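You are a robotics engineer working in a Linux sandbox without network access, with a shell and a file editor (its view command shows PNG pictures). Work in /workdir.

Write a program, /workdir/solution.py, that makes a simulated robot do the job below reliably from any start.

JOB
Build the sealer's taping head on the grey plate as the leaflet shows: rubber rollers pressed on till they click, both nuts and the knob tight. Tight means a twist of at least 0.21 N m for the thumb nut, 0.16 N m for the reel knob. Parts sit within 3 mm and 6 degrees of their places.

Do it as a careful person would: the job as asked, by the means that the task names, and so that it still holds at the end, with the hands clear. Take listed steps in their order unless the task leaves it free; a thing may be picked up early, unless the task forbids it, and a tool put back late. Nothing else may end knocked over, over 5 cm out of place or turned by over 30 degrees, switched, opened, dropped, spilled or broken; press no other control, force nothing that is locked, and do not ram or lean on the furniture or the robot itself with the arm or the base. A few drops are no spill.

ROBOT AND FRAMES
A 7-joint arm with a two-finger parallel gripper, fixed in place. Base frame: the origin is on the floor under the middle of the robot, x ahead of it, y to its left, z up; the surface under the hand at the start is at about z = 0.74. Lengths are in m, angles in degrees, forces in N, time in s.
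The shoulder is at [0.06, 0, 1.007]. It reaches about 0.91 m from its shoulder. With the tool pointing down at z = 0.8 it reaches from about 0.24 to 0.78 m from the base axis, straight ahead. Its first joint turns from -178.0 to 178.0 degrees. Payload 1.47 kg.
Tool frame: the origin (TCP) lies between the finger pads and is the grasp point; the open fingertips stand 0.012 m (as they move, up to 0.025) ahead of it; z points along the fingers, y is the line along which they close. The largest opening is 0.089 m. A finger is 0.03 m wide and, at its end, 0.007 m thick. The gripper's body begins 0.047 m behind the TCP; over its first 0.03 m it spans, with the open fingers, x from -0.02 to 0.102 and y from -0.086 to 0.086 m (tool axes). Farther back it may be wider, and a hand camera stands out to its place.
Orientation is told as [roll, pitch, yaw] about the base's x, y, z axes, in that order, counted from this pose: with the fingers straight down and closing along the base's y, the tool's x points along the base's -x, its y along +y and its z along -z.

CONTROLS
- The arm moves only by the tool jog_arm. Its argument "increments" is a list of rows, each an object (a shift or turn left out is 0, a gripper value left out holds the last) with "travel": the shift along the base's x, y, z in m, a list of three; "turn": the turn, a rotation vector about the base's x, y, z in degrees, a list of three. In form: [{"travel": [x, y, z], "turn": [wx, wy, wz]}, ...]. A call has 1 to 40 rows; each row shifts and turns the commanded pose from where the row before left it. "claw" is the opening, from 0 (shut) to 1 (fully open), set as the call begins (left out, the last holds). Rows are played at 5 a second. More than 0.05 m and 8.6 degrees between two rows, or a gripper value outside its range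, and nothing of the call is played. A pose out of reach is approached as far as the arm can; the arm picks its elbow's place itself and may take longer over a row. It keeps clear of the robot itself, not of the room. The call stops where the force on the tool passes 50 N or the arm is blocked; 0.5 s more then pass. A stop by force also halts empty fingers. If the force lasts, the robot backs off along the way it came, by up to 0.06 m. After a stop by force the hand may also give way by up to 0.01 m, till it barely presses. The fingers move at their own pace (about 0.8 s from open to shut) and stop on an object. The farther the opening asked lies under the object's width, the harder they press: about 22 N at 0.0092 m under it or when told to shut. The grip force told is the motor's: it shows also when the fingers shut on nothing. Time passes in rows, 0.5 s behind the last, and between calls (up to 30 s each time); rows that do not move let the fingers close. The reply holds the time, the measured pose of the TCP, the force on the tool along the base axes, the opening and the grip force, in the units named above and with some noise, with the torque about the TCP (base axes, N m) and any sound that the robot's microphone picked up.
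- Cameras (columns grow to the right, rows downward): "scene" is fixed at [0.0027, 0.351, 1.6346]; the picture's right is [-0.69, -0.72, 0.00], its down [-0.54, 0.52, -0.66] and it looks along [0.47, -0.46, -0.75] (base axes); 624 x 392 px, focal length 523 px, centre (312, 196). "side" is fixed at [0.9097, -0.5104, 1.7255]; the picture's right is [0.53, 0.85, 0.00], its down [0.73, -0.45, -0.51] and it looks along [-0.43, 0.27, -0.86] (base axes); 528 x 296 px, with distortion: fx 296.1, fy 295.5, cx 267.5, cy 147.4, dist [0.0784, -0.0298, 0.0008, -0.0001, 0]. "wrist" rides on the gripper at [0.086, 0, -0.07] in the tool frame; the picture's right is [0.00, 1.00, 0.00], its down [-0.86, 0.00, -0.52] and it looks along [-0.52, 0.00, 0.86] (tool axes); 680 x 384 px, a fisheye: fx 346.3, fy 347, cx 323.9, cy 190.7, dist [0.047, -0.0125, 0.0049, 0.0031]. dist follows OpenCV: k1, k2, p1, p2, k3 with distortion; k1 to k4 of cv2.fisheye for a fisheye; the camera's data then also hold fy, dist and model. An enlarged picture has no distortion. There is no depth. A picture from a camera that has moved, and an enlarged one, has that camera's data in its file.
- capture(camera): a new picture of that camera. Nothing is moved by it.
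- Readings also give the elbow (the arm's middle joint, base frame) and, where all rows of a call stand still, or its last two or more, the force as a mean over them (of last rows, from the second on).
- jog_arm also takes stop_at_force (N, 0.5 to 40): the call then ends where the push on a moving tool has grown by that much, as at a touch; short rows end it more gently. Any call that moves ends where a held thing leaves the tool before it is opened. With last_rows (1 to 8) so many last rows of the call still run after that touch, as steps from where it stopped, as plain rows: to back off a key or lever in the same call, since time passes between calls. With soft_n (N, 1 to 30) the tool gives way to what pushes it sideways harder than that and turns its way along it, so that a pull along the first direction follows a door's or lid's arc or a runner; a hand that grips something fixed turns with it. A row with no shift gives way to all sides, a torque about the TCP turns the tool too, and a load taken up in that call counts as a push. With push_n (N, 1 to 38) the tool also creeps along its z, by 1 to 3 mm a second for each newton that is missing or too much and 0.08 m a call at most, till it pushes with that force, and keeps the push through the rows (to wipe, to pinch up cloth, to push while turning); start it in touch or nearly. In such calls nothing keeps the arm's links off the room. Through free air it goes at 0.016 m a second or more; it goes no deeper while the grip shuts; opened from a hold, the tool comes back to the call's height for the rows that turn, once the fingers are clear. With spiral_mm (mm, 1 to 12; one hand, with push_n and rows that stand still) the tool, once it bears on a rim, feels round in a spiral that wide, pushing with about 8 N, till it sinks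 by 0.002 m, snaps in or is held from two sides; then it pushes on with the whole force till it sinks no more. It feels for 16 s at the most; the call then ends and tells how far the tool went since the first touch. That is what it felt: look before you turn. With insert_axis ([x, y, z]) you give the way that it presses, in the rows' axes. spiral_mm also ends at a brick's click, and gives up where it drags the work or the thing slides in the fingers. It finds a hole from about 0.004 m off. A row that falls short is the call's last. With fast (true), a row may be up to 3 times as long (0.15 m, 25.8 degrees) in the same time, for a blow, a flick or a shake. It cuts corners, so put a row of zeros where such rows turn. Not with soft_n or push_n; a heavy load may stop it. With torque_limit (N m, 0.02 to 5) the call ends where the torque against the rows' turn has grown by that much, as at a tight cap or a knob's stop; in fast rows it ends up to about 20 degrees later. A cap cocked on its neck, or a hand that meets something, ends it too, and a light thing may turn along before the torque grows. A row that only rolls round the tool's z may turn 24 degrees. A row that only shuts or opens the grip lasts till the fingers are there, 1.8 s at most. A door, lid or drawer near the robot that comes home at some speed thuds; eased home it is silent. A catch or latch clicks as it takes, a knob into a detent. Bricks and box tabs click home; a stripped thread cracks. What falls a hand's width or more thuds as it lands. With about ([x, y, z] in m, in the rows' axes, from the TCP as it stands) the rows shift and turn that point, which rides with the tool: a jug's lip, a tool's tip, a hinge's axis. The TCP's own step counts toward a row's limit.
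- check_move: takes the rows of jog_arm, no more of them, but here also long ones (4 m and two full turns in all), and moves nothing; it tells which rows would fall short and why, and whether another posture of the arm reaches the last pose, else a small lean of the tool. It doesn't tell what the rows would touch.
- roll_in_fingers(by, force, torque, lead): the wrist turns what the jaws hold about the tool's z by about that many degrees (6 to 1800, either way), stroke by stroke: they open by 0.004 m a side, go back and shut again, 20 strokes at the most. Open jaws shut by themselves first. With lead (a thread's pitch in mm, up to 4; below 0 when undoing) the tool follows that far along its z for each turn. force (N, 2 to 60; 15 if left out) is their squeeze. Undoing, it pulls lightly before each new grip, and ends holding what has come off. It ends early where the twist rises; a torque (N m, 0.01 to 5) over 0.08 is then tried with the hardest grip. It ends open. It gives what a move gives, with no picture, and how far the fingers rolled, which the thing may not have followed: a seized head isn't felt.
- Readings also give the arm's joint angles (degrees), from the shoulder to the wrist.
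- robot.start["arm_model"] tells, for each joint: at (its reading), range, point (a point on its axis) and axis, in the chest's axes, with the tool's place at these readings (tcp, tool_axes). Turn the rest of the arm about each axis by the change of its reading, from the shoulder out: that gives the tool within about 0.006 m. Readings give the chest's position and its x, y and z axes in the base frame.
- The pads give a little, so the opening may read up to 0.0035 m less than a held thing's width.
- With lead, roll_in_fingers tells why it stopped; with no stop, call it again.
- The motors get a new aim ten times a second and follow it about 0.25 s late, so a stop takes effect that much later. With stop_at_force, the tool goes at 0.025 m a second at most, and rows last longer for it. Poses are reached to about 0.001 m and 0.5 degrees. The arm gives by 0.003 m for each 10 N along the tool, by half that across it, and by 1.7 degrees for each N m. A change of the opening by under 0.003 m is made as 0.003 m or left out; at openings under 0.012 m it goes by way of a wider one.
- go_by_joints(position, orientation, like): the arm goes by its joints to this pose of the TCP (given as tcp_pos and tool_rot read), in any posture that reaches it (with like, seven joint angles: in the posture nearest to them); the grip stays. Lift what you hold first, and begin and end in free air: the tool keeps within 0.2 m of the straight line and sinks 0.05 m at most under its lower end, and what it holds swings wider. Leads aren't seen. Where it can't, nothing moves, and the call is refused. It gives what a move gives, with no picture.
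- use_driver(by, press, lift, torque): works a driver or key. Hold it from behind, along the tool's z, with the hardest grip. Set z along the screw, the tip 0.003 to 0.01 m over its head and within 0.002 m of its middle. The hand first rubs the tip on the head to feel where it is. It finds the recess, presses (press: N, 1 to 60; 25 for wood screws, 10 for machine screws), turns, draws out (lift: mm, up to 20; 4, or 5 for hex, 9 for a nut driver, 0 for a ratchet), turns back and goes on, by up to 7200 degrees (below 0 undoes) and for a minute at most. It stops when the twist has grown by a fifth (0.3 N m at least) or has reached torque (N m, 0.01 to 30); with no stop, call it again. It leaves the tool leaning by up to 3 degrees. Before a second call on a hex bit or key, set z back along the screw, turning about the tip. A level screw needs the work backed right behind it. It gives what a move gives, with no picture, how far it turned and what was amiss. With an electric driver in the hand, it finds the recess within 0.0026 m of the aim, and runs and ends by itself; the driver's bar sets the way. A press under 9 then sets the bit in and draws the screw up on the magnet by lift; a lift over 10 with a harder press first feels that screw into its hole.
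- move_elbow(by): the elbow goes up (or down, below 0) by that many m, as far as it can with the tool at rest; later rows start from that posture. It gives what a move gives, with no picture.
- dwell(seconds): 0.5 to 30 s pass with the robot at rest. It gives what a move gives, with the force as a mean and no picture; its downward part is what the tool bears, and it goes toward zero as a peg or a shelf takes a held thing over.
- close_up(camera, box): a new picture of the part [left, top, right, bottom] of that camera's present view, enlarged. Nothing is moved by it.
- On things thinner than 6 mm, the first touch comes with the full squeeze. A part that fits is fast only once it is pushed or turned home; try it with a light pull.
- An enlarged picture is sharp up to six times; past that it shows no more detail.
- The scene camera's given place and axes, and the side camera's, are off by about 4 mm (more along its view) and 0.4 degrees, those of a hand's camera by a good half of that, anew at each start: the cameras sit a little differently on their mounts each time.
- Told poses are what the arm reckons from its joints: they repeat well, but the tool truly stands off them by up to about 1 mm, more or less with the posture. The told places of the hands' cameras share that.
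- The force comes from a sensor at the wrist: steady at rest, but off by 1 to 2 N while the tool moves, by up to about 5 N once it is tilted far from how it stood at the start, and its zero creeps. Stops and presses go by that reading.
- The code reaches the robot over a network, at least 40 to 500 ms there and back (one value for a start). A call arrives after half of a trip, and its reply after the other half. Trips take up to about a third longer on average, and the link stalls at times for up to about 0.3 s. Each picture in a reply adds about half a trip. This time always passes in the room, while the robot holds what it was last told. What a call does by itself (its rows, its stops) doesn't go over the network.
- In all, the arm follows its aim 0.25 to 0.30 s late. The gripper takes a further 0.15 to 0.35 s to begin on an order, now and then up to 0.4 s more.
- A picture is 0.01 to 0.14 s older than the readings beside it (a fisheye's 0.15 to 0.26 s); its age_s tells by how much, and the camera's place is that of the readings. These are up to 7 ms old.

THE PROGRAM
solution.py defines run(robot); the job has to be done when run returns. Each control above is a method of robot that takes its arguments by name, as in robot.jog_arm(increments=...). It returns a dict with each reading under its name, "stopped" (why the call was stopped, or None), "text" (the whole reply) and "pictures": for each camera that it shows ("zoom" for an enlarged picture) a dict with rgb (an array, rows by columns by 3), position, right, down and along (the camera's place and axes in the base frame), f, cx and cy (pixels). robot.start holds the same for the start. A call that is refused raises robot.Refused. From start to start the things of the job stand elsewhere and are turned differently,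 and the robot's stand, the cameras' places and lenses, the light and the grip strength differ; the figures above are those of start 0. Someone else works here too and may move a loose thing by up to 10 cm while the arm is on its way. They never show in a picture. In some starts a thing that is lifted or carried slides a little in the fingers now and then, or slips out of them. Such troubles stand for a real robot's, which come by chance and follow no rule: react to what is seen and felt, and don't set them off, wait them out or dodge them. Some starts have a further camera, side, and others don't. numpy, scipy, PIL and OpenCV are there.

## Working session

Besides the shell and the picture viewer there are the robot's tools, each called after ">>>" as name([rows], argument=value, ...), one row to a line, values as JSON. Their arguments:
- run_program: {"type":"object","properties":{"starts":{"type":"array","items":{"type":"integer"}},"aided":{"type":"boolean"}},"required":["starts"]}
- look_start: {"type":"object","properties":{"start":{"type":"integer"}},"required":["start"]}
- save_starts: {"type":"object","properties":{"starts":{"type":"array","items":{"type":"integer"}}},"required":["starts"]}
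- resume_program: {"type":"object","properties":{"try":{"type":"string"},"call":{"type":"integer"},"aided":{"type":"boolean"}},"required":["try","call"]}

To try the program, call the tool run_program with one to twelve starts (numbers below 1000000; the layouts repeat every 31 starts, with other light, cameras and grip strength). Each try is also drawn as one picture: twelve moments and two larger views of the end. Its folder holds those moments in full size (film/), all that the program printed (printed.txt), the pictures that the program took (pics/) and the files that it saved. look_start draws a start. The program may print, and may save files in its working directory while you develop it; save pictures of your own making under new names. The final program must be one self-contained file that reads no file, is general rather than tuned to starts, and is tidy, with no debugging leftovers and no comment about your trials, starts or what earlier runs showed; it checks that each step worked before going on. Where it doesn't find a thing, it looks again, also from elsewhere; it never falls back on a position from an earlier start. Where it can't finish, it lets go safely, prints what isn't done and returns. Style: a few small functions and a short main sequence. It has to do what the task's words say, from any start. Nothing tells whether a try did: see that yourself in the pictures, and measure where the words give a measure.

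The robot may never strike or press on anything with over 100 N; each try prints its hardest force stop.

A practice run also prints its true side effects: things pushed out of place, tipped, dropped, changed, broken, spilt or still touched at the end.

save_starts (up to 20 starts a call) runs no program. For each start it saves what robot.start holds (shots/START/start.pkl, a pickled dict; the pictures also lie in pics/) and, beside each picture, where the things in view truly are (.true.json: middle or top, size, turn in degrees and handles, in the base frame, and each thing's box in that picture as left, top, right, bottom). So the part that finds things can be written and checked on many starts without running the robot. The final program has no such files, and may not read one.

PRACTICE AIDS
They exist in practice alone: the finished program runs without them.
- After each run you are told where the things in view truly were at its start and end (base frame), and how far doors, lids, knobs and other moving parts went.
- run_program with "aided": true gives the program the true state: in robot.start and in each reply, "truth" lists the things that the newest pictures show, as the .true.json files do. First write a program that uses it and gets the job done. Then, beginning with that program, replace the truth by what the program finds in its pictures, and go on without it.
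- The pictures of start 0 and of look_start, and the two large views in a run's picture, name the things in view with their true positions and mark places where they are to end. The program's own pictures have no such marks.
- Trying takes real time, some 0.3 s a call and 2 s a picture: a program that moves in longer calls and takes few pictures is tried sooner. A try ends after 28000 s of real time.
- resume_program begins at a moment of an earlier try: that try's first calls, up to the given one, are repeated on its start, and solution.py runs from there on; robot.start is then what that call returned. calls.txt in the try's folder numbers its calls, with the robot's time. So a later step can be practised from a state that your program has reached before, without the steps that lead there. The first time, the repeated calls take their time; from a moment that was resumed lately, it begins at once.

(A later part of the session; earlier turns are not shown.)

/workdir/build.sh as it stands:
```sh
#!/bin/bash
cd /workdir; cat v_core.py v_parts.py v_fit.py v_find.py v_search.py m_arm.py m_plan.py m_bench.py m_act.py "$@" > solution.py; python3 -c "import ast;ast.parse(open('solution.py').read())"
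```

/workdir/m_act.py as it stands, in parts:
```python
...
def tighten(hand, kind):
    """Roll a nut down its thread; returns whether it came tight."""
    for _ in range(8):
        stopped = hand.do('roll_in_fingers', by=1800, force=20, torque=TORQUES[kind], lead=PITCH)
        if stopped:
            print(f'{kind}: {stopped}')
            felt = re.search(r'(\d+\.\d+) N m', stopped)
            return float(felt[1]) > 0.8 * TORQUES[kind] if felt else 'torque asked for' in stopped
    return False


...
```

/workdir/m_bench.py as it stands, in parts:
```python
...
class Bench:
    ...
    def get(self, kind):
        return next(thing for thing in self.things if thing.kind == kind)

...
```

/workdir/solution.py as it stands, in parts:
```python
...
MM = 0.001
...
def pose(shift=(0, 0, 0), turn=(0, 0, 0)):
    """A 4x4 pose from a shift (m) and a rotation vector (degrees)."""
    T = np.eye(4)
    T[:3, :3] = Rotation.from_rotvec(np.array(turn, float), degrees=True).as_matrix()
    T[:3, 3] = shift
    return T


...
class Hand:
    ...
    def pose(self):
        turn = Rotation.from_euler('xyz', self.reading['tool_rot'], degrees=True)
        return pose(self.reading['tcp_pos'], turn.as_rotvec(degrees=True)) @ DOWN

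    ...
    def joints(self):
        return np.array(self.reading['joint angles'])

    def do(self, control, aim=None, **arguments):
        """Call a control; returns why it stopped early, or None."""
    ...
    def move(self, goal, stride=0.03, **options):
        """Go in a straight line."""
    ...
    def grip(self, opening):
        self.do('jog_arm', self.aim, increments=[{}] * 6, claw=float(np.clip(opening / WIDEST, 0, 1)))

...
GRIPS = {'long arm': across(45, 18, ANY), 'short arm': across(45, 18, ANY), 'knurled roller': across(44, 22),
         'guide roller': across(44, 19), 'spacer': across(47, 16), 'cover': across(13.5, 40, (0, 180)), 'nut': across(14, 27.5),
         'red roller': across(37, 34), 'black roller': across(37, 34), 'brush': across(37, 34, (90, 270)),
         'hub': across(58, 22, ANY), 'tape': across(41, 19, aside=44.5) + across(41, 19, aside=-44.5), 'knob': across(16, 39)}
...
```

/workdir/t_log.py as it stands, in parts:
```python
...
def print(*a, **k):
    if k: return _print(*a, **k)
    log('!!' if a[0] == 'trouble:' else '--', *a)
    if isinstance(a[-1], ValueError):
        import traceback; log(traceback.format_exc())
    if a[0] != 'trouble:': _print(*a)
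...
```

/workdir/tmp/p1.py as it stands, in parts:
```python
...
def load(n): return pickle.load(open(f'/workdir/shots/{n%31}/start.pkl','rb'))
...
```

```bash
cd /workdir && python3 - <<'E'
import re
s=open('m_act.py').read()
old='''    """Roll a nut down its thread; returns whether it came tight."""
    for _ in range(8):
        stopped = hand.do('''
new='''    """Roll a nut down its thread, from where the wrist has room for the strokes; returns whether it came tight."""
    for _ in range(8):
        hand.grip(GRIPS[kind][0].width + 12 * MM)
        hand.move(hand.aim @ pose(turn=(0, 0, -hand.joints[6])))
        stopped = hand.do('''
assert old in s
open('m_act.py','w').write(s.replace(old,new))
E
./build.sh && diff old8/solution_validated.py solution.py; ls shots | head -40 | tr '\n' ' '; python3 -c "
import json
for t in json.load(open('shots/0/pics/000_scene.true.json')) if isinstance(json.load(open('shots/0/pics/000_scene.true.json')),list) else json.load(open('shots/0/pics/000_scene.true.json')).items(): print(str(t)[:300])
" | head -30; cat off.py | head -60
```

```text
389c389
<     def __init__(self, layers):
---
>     def __init__(self, layers, facing):
392c392
<         for yaw in np.arange(-70, 70, 0.5):
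---
>         for yaw in round(facing) + np.arange(-35, 70, 0.5):
399c399
<         self.wall = apply(self.pose, fill([box(-500, 400, -625, -615, 0, 500)], 0.02))
---
>         self.wall = apply(self.pose, fill([box(-700, 400, -625, -615, 0, 500)], 0.02))
684a685,686
> MAST = fill([cyl(-112, 170, 35, 740, 1500)], 0.02)  # on the robot's stand
> CLEAR_OF_MAST = 105  # beyond this bearing the robot has to swing its elbow round the mast
800c802
<         """Go by the joints through free air, or in a straight line where that is refused."""
---
>         """Go by the joints through free air; returns whether the robot found a way."""
805c807
<             stopped = self.move(goal)
---
>             return False
807a810
>         return True
920c923
<     room = room > 0 and min(room, gap(tool, opening, points[points[:, 2] > floor + MM]))
---
>     room = room > 0 and min(room, gap(tool, opening, points[points[:, 2] > floor + MM]), gap(tool, opening, MAST) - 0.015)
925c928
<     return 30 + 12 * np.log(min(room, 12 * MM) / MM) - strain
---
>     return 30 + 12 * np.log(min(room, 12 * MM) / MM) - strain - max(joints[0][0] - CLEAR_OF_MAST, 0)
986c989
<     spots = spots[abs(np.hypot(*(spots - arm.shoulder)[:, :2].T) - 0.48) < 0.17]
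---
>     spots = spots[(abs(np.hypot(*(spots - arm.shoulder)[:, :2].T) - 0.48) < 0.17) & (arm.bearing(spots.T) < CLEAR_OF_MAST)]
1055c1058
< BEARINGS = np.arange(-72, 97, 12)
---
> BEARINGS = np.arange(-144, 121, 12)
1059a1063,1068
> def looked_at(camera):
>     """The spot at the table's height that a fixed camera is aimed at."""
>     position, along = np.array(camera['position']), np.array(camera['along'])
>     return position + along * (TABLE - position[2]) / along[2]
> 
> 
1066a1076
>         self.facing = self.arm.bearing(looked_at(robot.start['pictures']['scene']))
1119c1129
<             if self.load:
---
>             if self.load or not self.hand.fly(stop, joints):
1121,1122d1130
<             else:
<                 self.hand.fly(stop, joints)
1167,1170c1175,1179
<         """Find the table, then the plate, and then everything else."""
<         self.things, views = [], self.scan(BEARINGS[BEARINGS > -15], next(self.rounds))
<         self.table = Table(Layers(views, self.hand.mount, rungs=1))
<         self.first_views = views + self.scan(BEARINGS[BEARINGS <= -15])
---
>         """Find the table, starting where the scene camera looks and away from the wall; then the plate, then everything else."""
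>         self.things, self.table, first = [], None, (BEARINGS > self.facing - 25) & (BEARINGS < self.facing + 85)
>         views = self.scan(BEARINGS[first], next(self.rounds))
>         self.table = Table(Layers(views, self.hand.mount, rungs=1), self.facing)
>         self.first_views = views + self.scan(BEARINGS[~first])
1403c1412
<     """Roll a nut down its thread; returns whether it came tight."""
---
>     """Roll a nut down its thread, from where the wrist has room for the strokes; returns whether it came tight."""
1404a1414,1415
>         hand.grip(GRIPS[kind][0].width + 12 * MM)
>         hand.move(hand.aim @ pose(turn=(0, 0, -hand.joints[6])))
0 1 10 11 12 13 14 15 16 17 18 19 2 20 21 22 23 24 25 26 27 28 29 3 30 31 32 33 34 35 36 37 38 39 4 40 41 42 43 44 ('time_s', 0.0)
('things', [{'name': 'taping head plate', 'centre': [0.472, -0.201, 0.784], 'size': [0.33, 0.16, 0.088], 'yaw': -84.0, 'tilt': 0, 'foot_top_z': [0.74, 0.828], 'box': [267, 155, 418, 282]}, {'name': 'long swing arm', 'centre': [0.645, 0.169, 0.77], 'size': [0.114, 0.022, 0.06], 'yaw': 117.0, 'tilt': 
from tools import *
exec(''.join(open(f'/workdir/{n}.py').read() for n in ['v_core','v_parts','v_fit','v_find','v_search','m_arm','m_plan','m_bench','m_act']))
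np.set_printoptions(precision=2,suppress=True,linewidth=200)
def vec(T): return np.r_[T[:3,3]/MM,rotation_of(T)]
def pic(path):
    d=json.load(open(path+'.json')); d['rgb']=np.ascontiguousarray(rd(path+'.png')); return d
def draw(v,mount,things,step=.0015):
    im=v.data['rgb'].copy()
    for S,P in things:
        tc=inv(v.tool@mount)@P
        p,_=edges(S,inv(tc)[:3,3],step); p=p[~hidden(apply(mount@tc,p),mount[:3,3],v.fingers,.0007)]
        for u in project(v.data,apply(tc,p)):
            if v.inside(u): cv2.circle(im,(int(u[0]*8),int(u[1]*8)),7,(255,0,255),-1,cv2.LINE_AA,3)
    return im
def survey(n):
    M,L=pickle.load(open(glob.glob(f'/workdir/runs/*_start{n}/log.pkl')[-1],'rb')); return M,[View(*l) for l in L]
def ortho(views,M,z,lo,hi,res):
    x,y=np.meshgrid(np.arange(lo[0],hi[0],res),np.arange(hi[1],lo[1],-res)); P=np.dstack([x,y,x*0+z])
    out=np.zeros((*x.shape,3),np.uint8); best=np.full(x.shape,1e9)
    for v in views:
        C=v.tool@M; u=project(v.data,apply(inv(C),P)); d=np.linalg.norm(P-C[:3,3],axis=2)+np.where(v.inside(u)&(u[...,1]<245),0,1e9)
        im=cv2.remap(v.data['rgb'],u.astype(np.float32),None,cv2.INTER_LINEAR); m=d<best; out[m]=im[m]; best[m]=d[m]
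    return out
NAMES={'taping head plate':'plate','long swing arm':'long arm','short swing arm':'short arm','knurled roller':'knurled roller','guide roller':'guide roller','spacer tube':'spacer','wiping brush':'brush','cover plate':'cover','reel hub':'hub','parcel tape roll':'tape','rubber roller':'roller','thumb nut':'nut','reel knob':'knob'}
def truth(n):
    T=[]
    for f in glob.glob(f'/workdir/shots/{n%31}/pics/*.true.json'):
        for t in json.load(open(f))['things']:
            if not any(t['name']==u['name'] and t['centre']==u['centre'] for u in T): T.append(t)
    out=[]
    for t in T:
        k=NAMES[t['name']]
        if t['tilt']>45:
            H={'roller':50,'spacer':58}.get(k,55)
            P=pose(t['centre'],(0,0,t['yaw']+90))@pose(turn=(0,90,0))@pose((0,0,-H/2000))
        else:
            P=pose((*t['centre'][:2],t['foot_top_z'][0]),(0,0,t['yaw']))@pose({'long arm':(-.046,0,0),'short arm':(-.037,0,0),'brush':(0,.008,0)}.get(k,(0,0,0)))
        out.append((k,P))
    return out
def calibrated(n):
    M0,V=survey(n); T=truth(n); P=[p for k,p in T if k=='plate'][0]
    near=sorted(V,key=lambda v:np.linalg.norm(v.tool[:2,3]-P[:2,3]))[:5]
    P,M,sh=fit(near,M0,Thing('plate',P),(.3,.3,.01,.05,.05,2),(8,5,3,2,1.5,1,1),mount_spread=(3,3,4,.3,.3,.3))
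    return M0,M,V,T
def dump(path):
    V,M,kind,P,spread,reaches,others,pivot=pickle.load(open(path,'rb'))
    return [View(*v) for v in V],M,Thing(kind,P),spread,reaches,[Thing(*o) for o in others],pivot

def camera_pose(p): return frame([p[k] for k in ('right','down','along')],p['position'])
def table_of(d):
    t=Table.__new__(Table); vars(t).update(d); return t
def scanned(path):
    M,tb,V,things=pickle.load(open(path,'rb')); return M,table_of(tb),[View(*v) for v in V],[Thing(*t) for t in things]
```

```bash
cd /workdir && mkdir -p old9 && cp v_*.py m_*.py solution.py old9/ && md5sum solution.py && nproc && free -g
```

```text
d3b8f6681723df19b6d0abc64a303894  solution.py
2
               total        used        free      shared  buff/cache   available
Mem:               3           0           3           0           0           3
Swap:              0           0           0
```

>>> run_program(starts=[309,340,311,313,319,321])

```text
start 309: the program ran to its end; ended at 1765 s after 728 calls; force stops 0; side effects: none; picture: runs/049_start309/film.png
truly, at the start (base frame, m): taping head plate middle [0.272, 0.528, 0.784], turned -1.0 degrees; long swing arm middle [-0.248, 0.418, 0.77], turned -128.0 degrees; short swing arm middle [-0.07, 0.39, 0.77], turned -12.0 degrees; knurled roller middle [-0.006, 0.528, 0.775], turned -159.0 degrees; guide roller middle [-0.079, 0.661, 0.767], turned -122.0 degrees; spacer tube middle [0.044, 0.291, 0.769], turned 121.0 degrees; spacer tube middle [0.178, 0.649, 0.769], turned -97.0 degrees; wiping brush middle [-0.08, 0.323, 0.764], turned 79.0 degrees; cover plate middle [0.121, 0.361, 0.748], turned -9.0 degrees; reel hub middle [0.525, 0.437, 0.772], turned 178.0 degrees; parcel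 tape roll middle [0.676, 0.523, 0.764], turned 151.0 degrees; rubber roller middle [-0.143, 0.644, 0.757], turned 49.0 degrees; rubber roller middle [0.029, 0.435, 0.757], turned -110.0 degrees; thumb nut middle [0.288, 0.322, 0.747], turned 92.0 degrees; thumb nut middle [0.385, 0.306, 0.747], turned -165.0 degrees; reel knob middle [0.508, 0.328, 0.75], turned 145.0 degrees
truly, at the end (base frame, m): taping head plate middle [0.272, 0.526, 0.784], turned -2.0 degrees; long swing arm middle [0.151, 0.53, 0.782], turned -100.0 degrees; short swing arm middle [0.269, 0.536, 0.782], turned -78.0 degrees; knurled roller middle [0.194, 0.573, 0.779], turned 109.0 degrees; guide roller middle [0.227, 0.572, 0.779], turned 131.0 degrees; spacer tube middle [0.296, 0.571, 0.781], turned 44.0 degrees; spacer tube middle [0.126, 0.576, 0.781], turned -159.0 degrees; wiping brush middle [0.207, 0.49, 0.776], turned -2.0 degrees; cover plate middle [0.21, 0.573, 0.818], turned -2.0 degrees; reel hub middle [0.378, 0.539, 0.784], turned 178.0 degrees; parcel tape roll middle [0.377, 0.539, 0.779], turned 132.0 degrees; rubber roller middle [0.143, 0.485, 0.784], turned -83.0 degrees; rubber roller middle [0.277, 0.5, 0.784], turned -115.0 degrees; thumb nut middle [0.125, 0.575, 0.822], turned 61.0 degrees; thumb nut middle [0.295, 0.571, 0.822], turned 169.0 degrees; reel knob middle [0.377, 0.538, 0.826], turned 173.0 degrees
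nut: it turns too hard, or the strokes slip, at about 0.30 N m
nut: the twist at the wrist rose to the torque asked for
rubber roller: no click
rubber roller: clicked
trouble: the black roller is not where it was
rubber roller: no click
rubber roller: clicked
knob: the twist at the wrist rose to the torque asked for
the taping head is built

start 340: the program ran to its end; ended at 1722 s after 629 calls; force stops 0; side effects: none; picture: runs/049_start340/film.png
truly, at the start (base frame, m): taping head plate middle [0.272, 0.528, 0.784], turned -1.0 degrees; long swing arm middle [-0.248, 0.418, 0.77], turned -128.0 degrees; short swing arm middle [-0.07, 0.39, 0.77], turned -12.0 degrees; knurled roller middle [-0.006, 0.528, 0.775], turned -159.0 degrees; guide roller middle [-0.079, 0.661, 0.767], turned -122.0 degrees; spacer tube middle [0.044, 0.291, 0.769], turned 121.0 degrees; spacer tube middle [0.178, 0.649, 0.769], turned -97.0 degrees; wiping brush middle [-0.08, 0.323, 0.764], turned 79.0 degrees; cover plate middle [0.121, 0.361, 0.748], turned -9.0 degrees; reel hub middle [0.525, 0.437, 0.772], turned 178.0 degrees; parcel tape roll middle [0.676, 0.523, 0.764], turned 151.0 degrees; rubber roller middle [-0.143, 0.644, 0.757], turned 49.0 degrees; rubber roller middle [0.029, 0.435, 0.757], turned -110.0 degrees; thumb nut middle [0.288, 0.322, 0.747], turned 92.0 degrees; thumb nut middle [0.385, 0.306, 0.747], turned -165.0 degrees; reel knob middle [0.508, 0.328, 0.75], turned 145.0 degrees
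truly, at the end (base frame, m): taping head plate middle [0.272, 0.527, 0.784], turned -1.0 degrees; long swing arm middle [0.151, 0.53, 0.782], turned -100.0 degrees; short swing arm middle [0.269, 0.537, 0.782], turned -78.0 degrees; knurled roller middle [0.193, 0.574, 0.779], turned 95.0 degrees; guide roller middle [0.227, 0.574, 0.779], turned 131.0 degrees; spacer tube middle [0.295, 0.572, 0.781], turned 59.0 degrees; spacer tube middle [0.126, 0.576, 0.781], turned -158.0 degrees; wiping brush middle [0.207, 0.491, 0.776], turned -1.0 degrees; cover plate middle [0.211, 0.574, 0.818], turned -1.0 degrees; reel hub middle [0.378, 0.54, 0.784], turned 178.0 degrees; parcel tape roll middle [0.379, 0.54, 0.779], turned 132.0 degrees; rubber roller middle [0.143, 0.485, 0.784], turned -92.0 degrees; rubber roller middle [0.277, 0.5, 0.784], turned -105.0 degrees; thumb nut middle [0.126, 0.576, 0.822], turned 63.0 degrees; thumb nut middle [0.295, 0.571, 0.822], turned -169.0 degrees; reel knob middle [0.378, 0.539, 0.827], turned -179.0 degrees
trouble: the nut is not where it was
nut: the twist at the wrist rose to the torque asked for
nut: the twist at the wrist rose to the torque asked for
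rubber roller: no click
rubber roller: clicked
rubber roller: clicked
knob: the twist at the wrist rose to the torque asked for
the taping head is built

start 311: the program ran to its end; ended at 1940 s after 773 calls; force stops 0; side effects: none; picture: runs/049_start311/film.png
truly, at the start (base frame, m): taping head plate middle [0.475, 0.295, 0.784], turned -49.0 degrees; long swing arm middle [0.157, 0.563, 0.77], turned 126.0 degrees; short swing arm middle [0.123, 0.457, 0.77], turned 124.0 degrees; knurled roller middle [0.262, 0.473, 0.767], turned 148.0 degrees; guide roller middle [0.334, 0.546, 0.775], turned -81.0 degrees; spacer tube middle [0.576, 0.391, 0.769], turned 117.0 degrees; spacer tube middle [0.191, 0.421, 0.769], turned -45.0 degrees; wiping brush middle [0.271, 0.406, 0.764], turned -124.0 degrees; cover plate middle [0.399, 0.17, 0.748], turned -42.0 degrees; reel hub middle [0.763, 0.298, 0.772], turned -45.0 degrees; parcel tape roll middle [0.667, 0.054, 0.764], turned -59.0 degrees; rubber roller middle [0.455, 0.551, 0.757], turned -80.0 degrees; rubber roller middle [0.06, 0.535, 0.757], turned 9.0 degrees; thumb nut middle [0.835, -0.039, 0.747], turned 124.0 degrees; thumb nut middle [0.723, 0.166, 0.747], turned -6.0 degrees; reel knob middle [0.753, -0.027, 0.75], turned 84.0 degrees
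truly, at the end (base frame, m): taping head plate middle [0.474, 0.294, 0.784], turned -49.0 degrees; long swing arm middle [0.396, 0.386, 0.782], turned -148.0 degrees; short swing arm middle [0.479, 0.303, 0.782], turned -127.0 degrees; knurled roller middle [0.456, 0.384, 0.779], turned -126.0 degrees; guide roller middle [0.479, 0.359, 0.779], turned 95.0 degrees; spacer tube middle [0.413, 0.436, 0.781], turned 173.0 degrees; spacer tube middle [0.523, 0.307, 0.781], turned -140.0 degrees; wiping brush middle [0.404, 0.318, 0.776], turned -49.0 degrees; cover plate middle [0.468, 0.371, 0.818], turned 131.0 degrees; reel hub middle [0.555, 0.224, 0.784], turned -49.0 degrees; parcel tape roll middle [0.555, 0.225, 0.779], turned 42.0 degrees; rubber roller middle [0.357, 0.361, 0.784], turned -87.0 degrees; rubber roller middle [0.457, 0.274, 0.784], turned -124.0 degrees; thumb nut middle [0.523, 0.307, 0.822], turned 97.0 degrees; thumb nut middle [0.412, 0.436, 0.822], turned 37.0 degrees; reel knob middle [0.554, 0.224, 0.827], turned 115.0 degrees
nut: it turns too hard, or the strokes slip, at about 0.28 N m
trouble: the nut sits askew in the fingers
nut: the twist at the wrist rose to the torque asked for
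rubber roller: no click
rubber roller: clicked
rubber roller: no click
rubber roller: clicked
knob: the twist at the wrist rose to the torque asked for
the taping head is built

start 313: the program ran to its end; ended at 1804 s after 668 calls; force stops 0; side effects: none; picture: runs/049_start313/film.png
truly, at the start (base frame, m): taping head plate middle [0.488, -0.238, 0.784], turned -94.0 degrees; long swing arm middle [0.472, 0.309, 0.77], turned 37.0 degrees; short swing arm middle [0.295, 0.127, 0.77], turned -108.0 degrees; knurled roller middle [0.379, 0.019, 0.767], turned -10.0 degrees; guide roller middle [0.58, 0.042, 0.775], turned 117.0 degrees; spacer tube middle [0.442, 0.032, 0.769], turned 78.0 degrees; spacer tube middle [0.536, 0.236, 0.769], turned 174.0 degrees; wiping brush middle [0.631, -0.044, 0.764], turned 60.0 degrees; cover plate middle [0.325, -0.131, 0.748], turned -98.0 degrees; reel hub middle [0.485, -0.492, 0.772], turned 168.0 degrees; parcel tape roll middle [0.539, -0.69, 0.764], turned -24.0 degrees; rubber roller middle [0.365, 0.087, 0.757], turned 122.0 degrees; rubber roller middle [0.653, -0.148, 0.757], turned 27.0 degrees; thumb nut middle [0.412, -0.694, 0.747], turned 32.0 degrees; thumb nut middle [0.332, -0.454, 0.747], turned 6.0 degrees; reel knob middle [0.35, -0.579, 0.75], turned -125.0 degrees
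truly, at the end (base frame, m): taping head plate middle [0.485, -0.238, 0.784], turned -94.0 degrees; long swing arm middle [0.493, -0.117, 0.782], turned 167.0 degrees; short swing arm middle [0.494, -0.234, 0.782], turned -171.0 degrees; knurled roller middle [0.535, -0.161, 0.779], turned -104.0 degrees; guide roller middle [0.533, -0.195, 0.779], turned 24.0 degrees; spacer tube middle [0.54, -0.094, 0.781], turned -10.0 degrees; spacer tube middle [0.528, -0.263, 0.781], turned 66.0 degrees; wiping brush middle [0.452, -0.172, 0.776], turned -94.0 degrees; cover plate middle [0.534, -0.178, 0.818], turned -94.0 degrees; reel hub middle [0.493, -0.344, 0.784], turned 176.0 degrees; parcel tape roll middle [0.493, -0.344, 0.779], turned -73.0 degrees; rubber roller middle [0.448, -0.107, 0.784], turned 172.0 degrees; rubber roller middle [0.458, -0.24, 0.784], turned 153.0 degrees; thumb nut middle [0.528, -0.263, 0.822], turned 37.0 degrees; thumb nut middle [0.539, -0.093, 0.822], turned 14.0 degrees; reel knob middle [0.493, -0.344, 0.827], turned -93.0 degrees
trouble: the part has slipped out of the fingers
nut: it turns too hard, or the strokes slip, at about 0.29 N m
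nut: the grip shut on nothing
nut: it turns too hard, or the strokes slip, at about 0.25 N m
nut: the twist at the wrist rose to the torque asked for
rubber roller: clicked
rubber roller: clicked
knob: the twist at the wrist rose to the torque asked for
the taping head is built

start 319: the program ran to its end; ended at 1683 s after 606 calls; force stops 0; side effects: none; picture: runs/049_start319/film.png
truly, at the start (base frame, m): taping head plate middle [0.542, 0.196, 0.784], turned -48.0 degrees; long swing arm middle [0.281, 0.295, 0.77], turned 16.0 degrees; short swing arm middle [0.147, 0.501, 0.77], turned -136.0 degrees; knurled roller middle [0.397, 0.58, 0.751], turned -43.0 degrees; guide roller middle [0.308, 0.496, 0.775], turned 69.0 degrees; spacer tube middle [0.279, 0.634, 0.769], turned -140.0 degrees; spacer tube middle [0.612, 0.325, 0.769], turned 38.0 degrees; wiping brush middle [0.206, 0.348, 0.764], turned -61.0 degrees; cover plate middle [0.438, 0.116, 0.748], turned -46.0 degrees; reel hub middle [0.814, 0.09, 0.772], turned 145.0 degrees; parcel tape roll middle [0.758, -0.056, 0.764], turned 20.0 degrees; rubber roller middle [0.537, 0.489, 0.757], turned 132.0 degrees; rubber roller middle [0.288, 0.174, 0.757], turned -53.0 degrees; thumb nut middle [0.667, -0.124, 0.747], turned 34.0 degrees; thumb nut middle [0.87, -0.169, 0.747], turned -11.0 degrees; reel knob middle [0.598, -0.052, 0.75], turned 71.0 degrees
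truly, at the end (base frame, m): taping head plate middle [0.541, 0.195, 0.784], turned -48.0 degrees; long swing arm middle [0.46, 0.285, 0.782], turned -147.0 degrees; short swing arm middle [0.546, 0.204, 0.782], turned -125.0 degrees; knurled roller middle [0.521, 0.285, 0.779], turned 84.0 degrees; guide roller middle [0.543, 0.26, 0.779], turned -39.0 degrees; spacer tube middle [0.589, 0.209, 0.781], turned 128.0 degrees; spacer tube middle [0.476, 0.335, 0.781], turned -25.0 degrees; wiping brush middle [0.471, 0.217, 0.776], turned -48.0 degrees; cover plate middle [0.532, 0.272, 0.818], turned -48.0 degrees; reel hub middle [0.623, 0.127, 0.784], turned 132.0 degrees; parcel tape roll middle [0.624, 0.127, 0.779], turned 47.0 degrees; rubber roller middle [0.421, 0.26, 0.784], turned -131.0 degrees; rubber roller middle [0.524, 0.174, 0.784], turned -111.0 degrees; thumb nut middle [0.475, 0.335, 0.822], turned 67.0 degrees; thumb nut middle [0.589, 0.209, 0.822], turned 19.0 degrees; reel knob middle [0.623, 0.127, 0.827], turned 90.0 degrees
nut: it turns too hard, or the strokes slip, at about 0.30 N m
nut: it turns too hard, or the strokes slip, at about 0.28 N m
rubber roller: clicked
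rubber roller: clicked
knob: the twist at the wrist rose to the torque asked for
the taping head is built

start 321: the program ran to its end; ended at 1826 s after 728 calls; force stops 0; side effects: none; picture: runs/049_start321/film.png
truly, at the start (base frame, m): taping head plate middle [0.538, -0.127, 0.784], turned -85.0 degrees; long swing arm middle [0.354, 0.322, 0.77], turned 5.0 degrees; short swing arm middle [0.394, 0.242, 0.77], turned -128.0 degrees; knurled roller middle [0.288, 0.071, 0.767], turned 110.0 degrees; guide roller middle [0.441, 0.187, 0.75], turned -87.0 degrees; spacer tube middle [0.407, 0.052, 0.769], turned 88.0 degrees; spacer tube middle [0.505, 0.061, 0.754], turned 174.0 degrees; wiping brush middle [0.353, 0.06, 0.764], turned -42.0 degrees; cover plate middle [0.362, -0.167, 0.748], turned 90.0 degrees; reel hub middle [0.587, -0.394, 0.772], turned -95.0 degrees; parcel tape roll middle [0.603, -0.523, 0.764], turned 90.0 degrees; rubber roller middle [0.654, 0.126, 0.757], turned -149.0 degrees; rubber roller middle [0.67, 0.305, 0.757], turned -110.0 degrees; thumb nut middle [0.378, -0.472, 0.747], turned -106.0 degrees; thumb nut middle [0.498, -0.365, 0.747], turned -166.0 degrees; reel knob middle [0.436, -0.582, 0.75], turned -75.0 degrees
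truly, at the end (base frame, m): taping head plate middle [0.537, -0.127, 0.784], turned -85.0 degrees; long swing arm middle [0.528, -0.006, 0.782], turned 176.0 degrees; short swing arm middle [0.546, -0.122, 0.782], turned -163.0 degrees; knurled roller middle [0.576, -0.043, 0.779], turned 10.0 degrees; guide roller middle [0.578, -0.077, 0.779], turned 98.0 degrees; spacer tube middle [0.584, -0.145, 0.781], turned 18.0 degrees; spacer tube middle [0.571, 0.025, 0.781], turned 16.0 degrees; wiping brush middle [0.495, -0.066, 0.776], turned -85.0 degrees; cover plate middle [0.578, -0.06, 0.818], turned 95.0 degrees; reel hub middle [0.561, -0.23, 0.784], turned -85.0 degrees; parcel tape roll middle [0.56, -0.23, 0.779], turned 169.0 degrees; rubber roller middle [0.482, -0.003, 0.784], turned -93.0 degrees; rubber roller middle [0.511, -0.133, 0.784], turned 152.0 degrees; thumb nut middle [0.584, -0.145, 0.822], turned -100.0 degrees; thumb nut middle [0.57, 0.024, 0.822], turned -161.0 degrees; reel knob middle [0.561, -0.23, 0.827], turned -33.0 degrees
trouble: the part has slipped out of the fingers
nut: the twist at the wrist rose to the torque asked for
nut: it turns too hard, or the strokes slip, at about 0.30 N m
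trouble: the part has slipped out of the fingers
trouble: the part has slipped out of the fingers
rubber roller: clicked
rubber roller: clicked
knob: the twist at the wrist rose to the torque asked for
the taping head is built
```

```bash
cd /workdir && cat runs/049_start313/printed.txt; grep -n "roll_in" runs/049_start313/calls.txt | cut -c1-250; ls runs/049_start313/pics | wc -l
```

```text
trouble: the part has slipped out of the fingers
nut: it turns too hard, or the strokes slip, at about 0.29 N m
nut: the grip shut on nothing
nut: it turns too hard, or the strokes slip, at about 0.25 N m
nut: the twist at the wrist rose to the torque asked for
rubber roller: clicked
rubber roller: clicked
knob: the twist at the wrist rose to the torque asked for
the taping head is built
311:311 659.7 s roll_in_fingers
314:314 743.1 s roll_in_fingers
360:360 871.6 s roll_in_fingers
377:377 963.6 s roll_in_fingers
380:380 1032.5 s roll_in_fingers
397:397 1098.4 s roll_in_fingers
661:661 1715.0 s roll_in_fingers
664:664 1797.7 s roll_in_fingers
238
```

View /workdir/runs/049_start313/film.png

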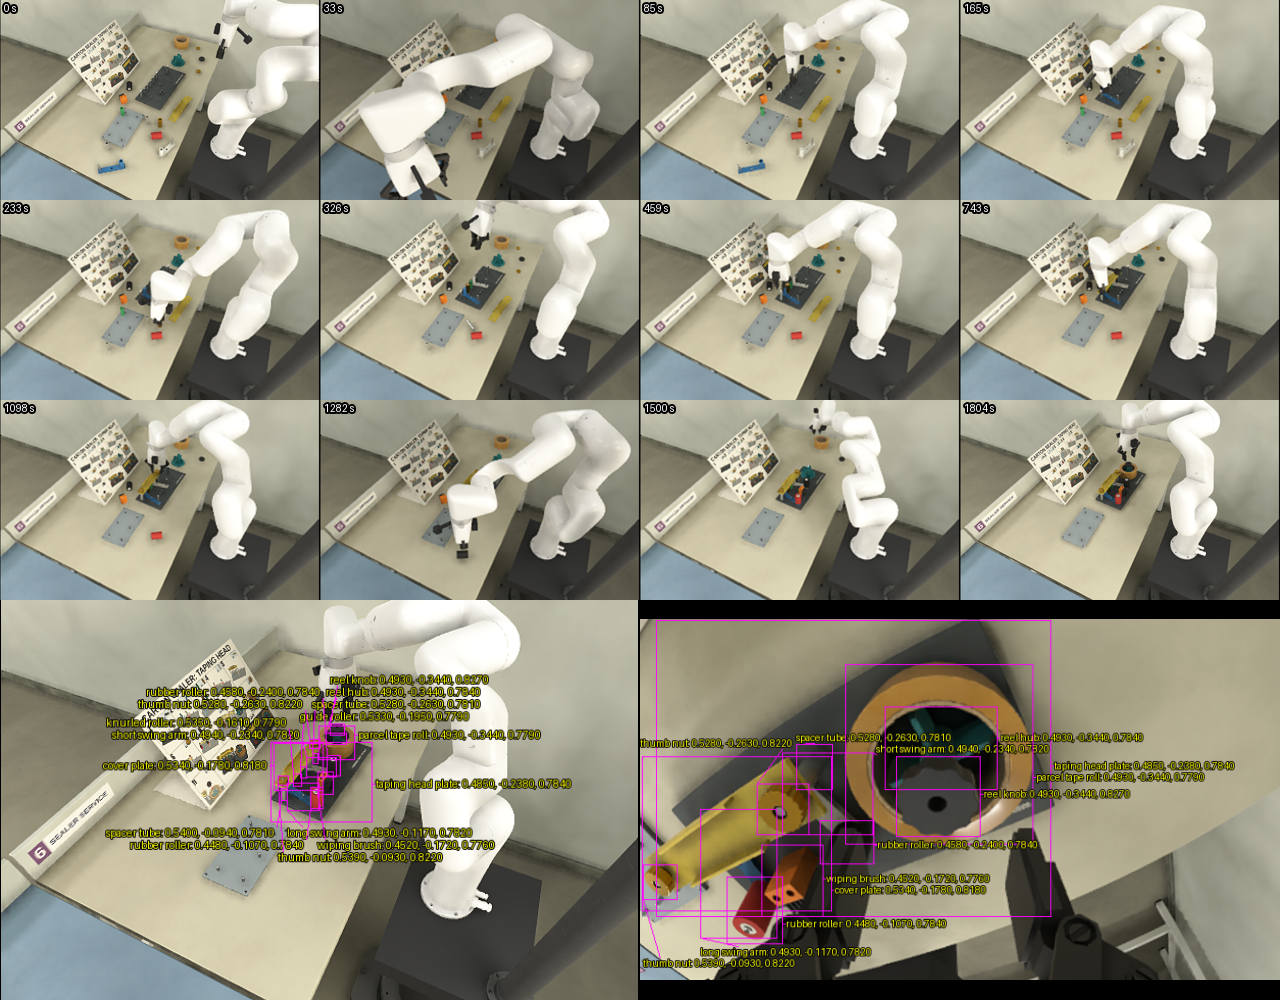

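```bash
cd /workdir && sed -n 318,400p runs/049_start313/calls.txt | awk '{printf "%s:%s:%s ", $1,$2,$4}'; echo; ls runs/049_start313/pics | grep png | tr '\n' ' ' | cut -c1-2500
```

```text
318:759.1:jog_arm 319:762.7:go_by_joints 320:764.1:jog_arm 321:764.3:close_up 322:765.8:jog_arm 323:770.0:jog_arm 324:770.2:close_up 325:771.7:jog_arm 326:772.8:jog_arm 327:775.4:jog_arm 328:777.2:jog_arm 329:779.6:jog_arm 330:781.7:jog_arm 331:784.1:jog_arm 332:786.3:jog_arm 333:787.9:jog_arm 334:788.1:close_up 335:790.9:jog_arm 336:793.5:jog_arm 337:795.9:jog_arm 338:797.6:jog_arm 339:800.5:jog_arm 340:802.0:go_by_joints 341:803.4:jog_arm 342:803.6:close_up 343:805.1:jog_arm 344:809.3:jog_arm 345:809.5:close_up 346:811.0:jog_arm 347:812.4:jog_arm 348:815.0:jog_arm 349:816.7:jog_arm 350:818.4:jog_arm 351:820.0:jog_arm 352:821.1:jog_arm 353:821.3:close_up 354:823.9:jog_arm 355:825.7:jog_arm 356:831.4:jog_arm 357:833.0:jog_arm 358:835.8:jog_arm 359:840.9:jog_arm 360:871.6:roll_in_fingers 361:874.2:jog_arm 362:875.5:jog_arm 363:875.8:close_up 364:878.7:jog_arm 365:880.2:go_by_joints 366:881.4:jog_arm 367:881.6:close_up 368:883.1:jog_arm 369:887.2:jog_arm 370:887.5:close_up 371:889.0:jog_arm 372:890.1:jog_arm 373:892.7:jog_arm 374:894.2:jog_arm 375:896.8:jog_arm 376:899.1:jog_arm 377:963.6:roll_in_fingers 378:965.6:jog_arm 379:971.5:jog_arm 380:1032.5:roll_in_fingers 381:1034.9:jog_arm 382:1036.2:jog_arm 383:1036.4:close_up 384:1039.1:jog_arm 385:1040.5:go_by_joints 386:1041.7:jog_arm 387:1041.9:close_up 388:1043.4:jog_arm 389:1047.6:jog_arm 390:1047.8:close_up 391:1049.3:jog_arm 392:1050.4:jog_arm 393:1053.1:jog_arm 394:1054.6:jog_arm 395:1056.9:jog_arm 396:1059.5:jog_arm 397:1098.4:roll_in_fingers 398:1100.6:jog_arm 399:1102.0:jog_arm 400:1102.2:close_up 
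000_scene.png 000_side.png 000_wrist.png 004_wrist.png 008_wrist.png 011_wrist.png 015_wrist.png 018_wrist.png 022_wrist.png 026_wrist.png 029_wrist.png 033_wrist.png 037_wrist.png 040_wrist.png 044_wrist.png 048_wrist.png 051_wrist.png 055_wrist.png 059_wrist.png 063_wrist.png 068_wrist.png 071_wrist.png 077_zoom.png 081_zoom.png 094_zoom.png 101_zoom.png 107_zoom.png 110_zoom.png 123_zoom.png 130_zoom.png 136_zoom.png 139_zoom.png 148_zoom.png 155_zoom.png 161_zoom.png 164_zoom.png 175_zoom.png 182_zoom.png 187_zoom.png 191_zoom.png 201_wrist.png 204_wrist.png 207_wrist.png 210_wrist.png 213_wrist.png 217_zoom.png 220_zoom.png 225_zoom.png 228_zoom.png 242_zoom.png 252_zoom.png 255_zoom.png 267_zoom.png 274_zoom.png 279_zoom.png 282_zoom.png 295_zoom.png 301_zoom.png 307_zoom.png 310_zoom.png 319_zoom.png 326_zoom.png 330_zoom.png 333_zoom.png 344_zoom.png 359_zoom.png 363_zoom.png 366_zoom.png 377_zoom.png 385_zoom.png 388_zoom.png 396_zoom.png 408_zoom.png 412_zoom.png 415_zoom.png 430_zoom.png 434_zoom.png 437_zoom.png 448_zoom.png 451_zoom.png 454_zoom.png 458_zoom.png 461_zoom.png 476_zoom.png 485_zoom.png 488_zoom.png 497_zoom.png 508_zoom.png 511_zoom.png 514_zoom.png 518_zoom.png 521_zoom.png 532_zoom.png 541_zoom.png 544_zoom.png 558_zoom.png 567_zoom.png 570_zoom.png 580_zoom.png 590_zoom.png 594_zoom.png 597_zoom.png 607_zoom.png 614_zoom.png 619_zoom.png 622_zoom.png 630_zoom.png 636_zoom.png 641_zoom.png 645_zoom.png 660_zoom.png 668_zoom.png 671_zoom.png 686_zoom.png 692_zoom.png 697_zoom.png 700_zoom.png 709_zoom.png 723_zoom.png 
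```

```bash
cd /workdir && python3 - <<'E'
import cv2, numpy as np, json
N=[333,344,359,363,366,377,385,388,396,408,412,415,430]
ims=[]
for n in N:
    im=cv2.imread(f'runs/049_start313/pics/{n:03d}_zoom.png'); im=cv2.resize(im,(320,320)); d=json.load(open(f'runs/049_start313/pics/{n:03d}_zoom.json'))
    cv2.putText(im,f"{n} t={d.get('time_s',d.get('clock',''))}",(4,18),0,.55,(0,0,255),2); ims.append(im)
while len(ims)%5: ims.append(ims[0]*0)
cv2.imwrite('tmp/m313.jpg',np.vstack([np.hstack(ims[i:i+5]) for i in range(0,len(ims),5)]))
print(d.keys())
E
```

```text
dict_keys(['position', 'right', 'down', 'along', 'f', 'cx', 'cy', 'age_s'])
```

View /workdir/tmp/m313.jpg

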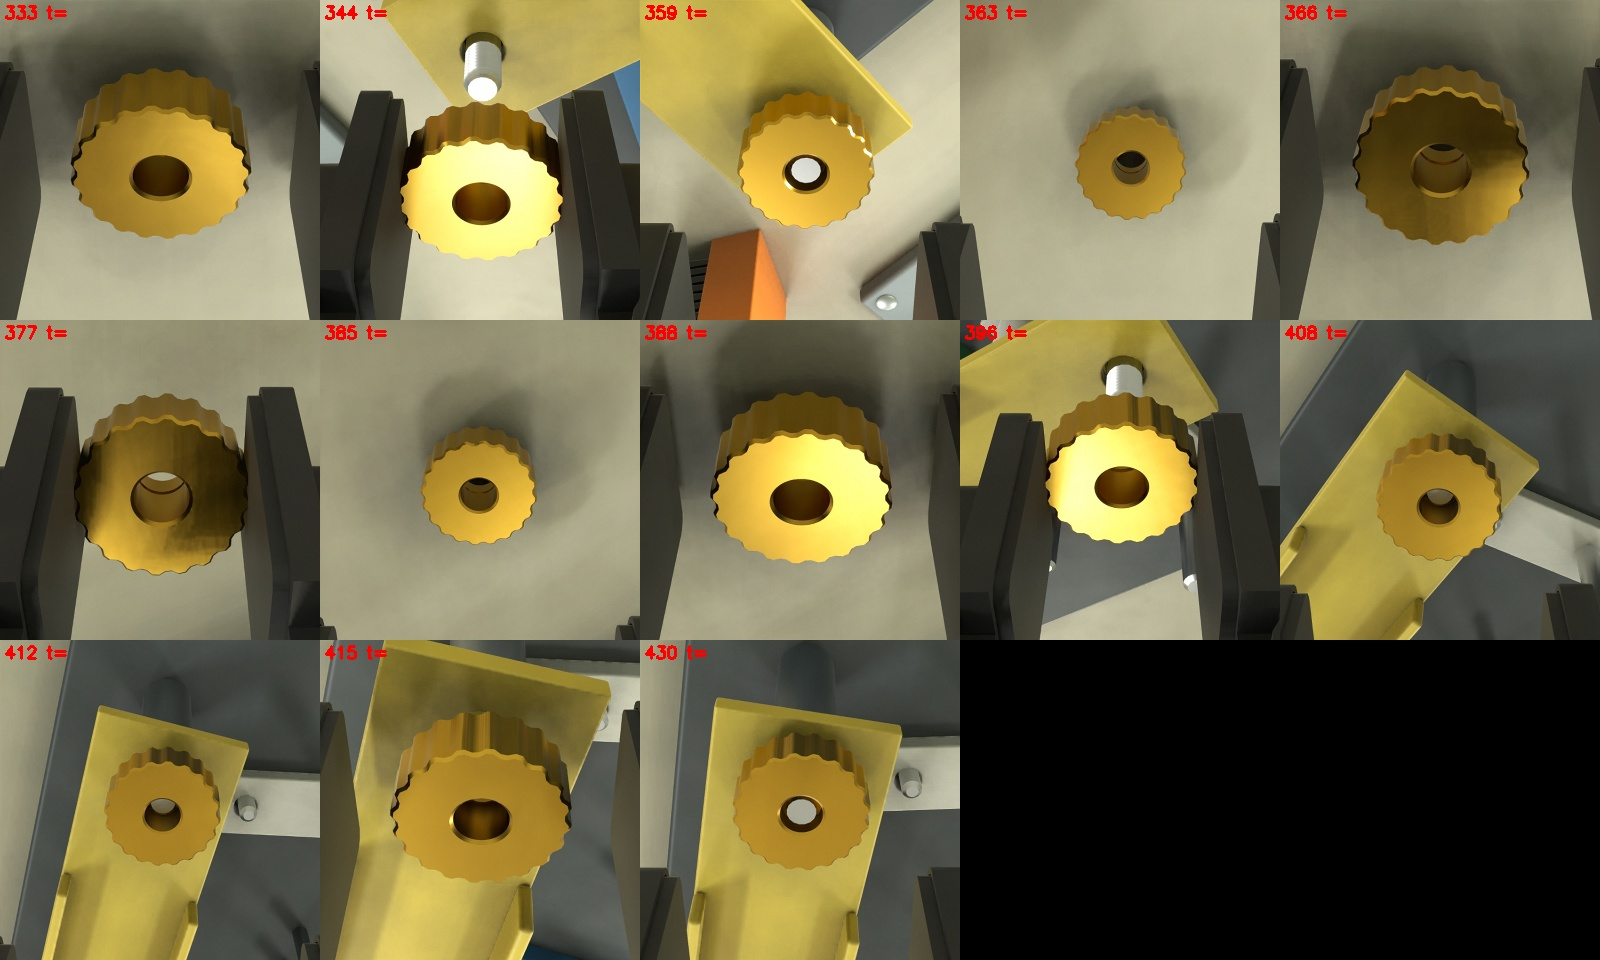

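```bash
cd /workdir; md5sum solution.py
```

```text
d3b8f6681723df19b6d0abc64a303894  solution.py
```

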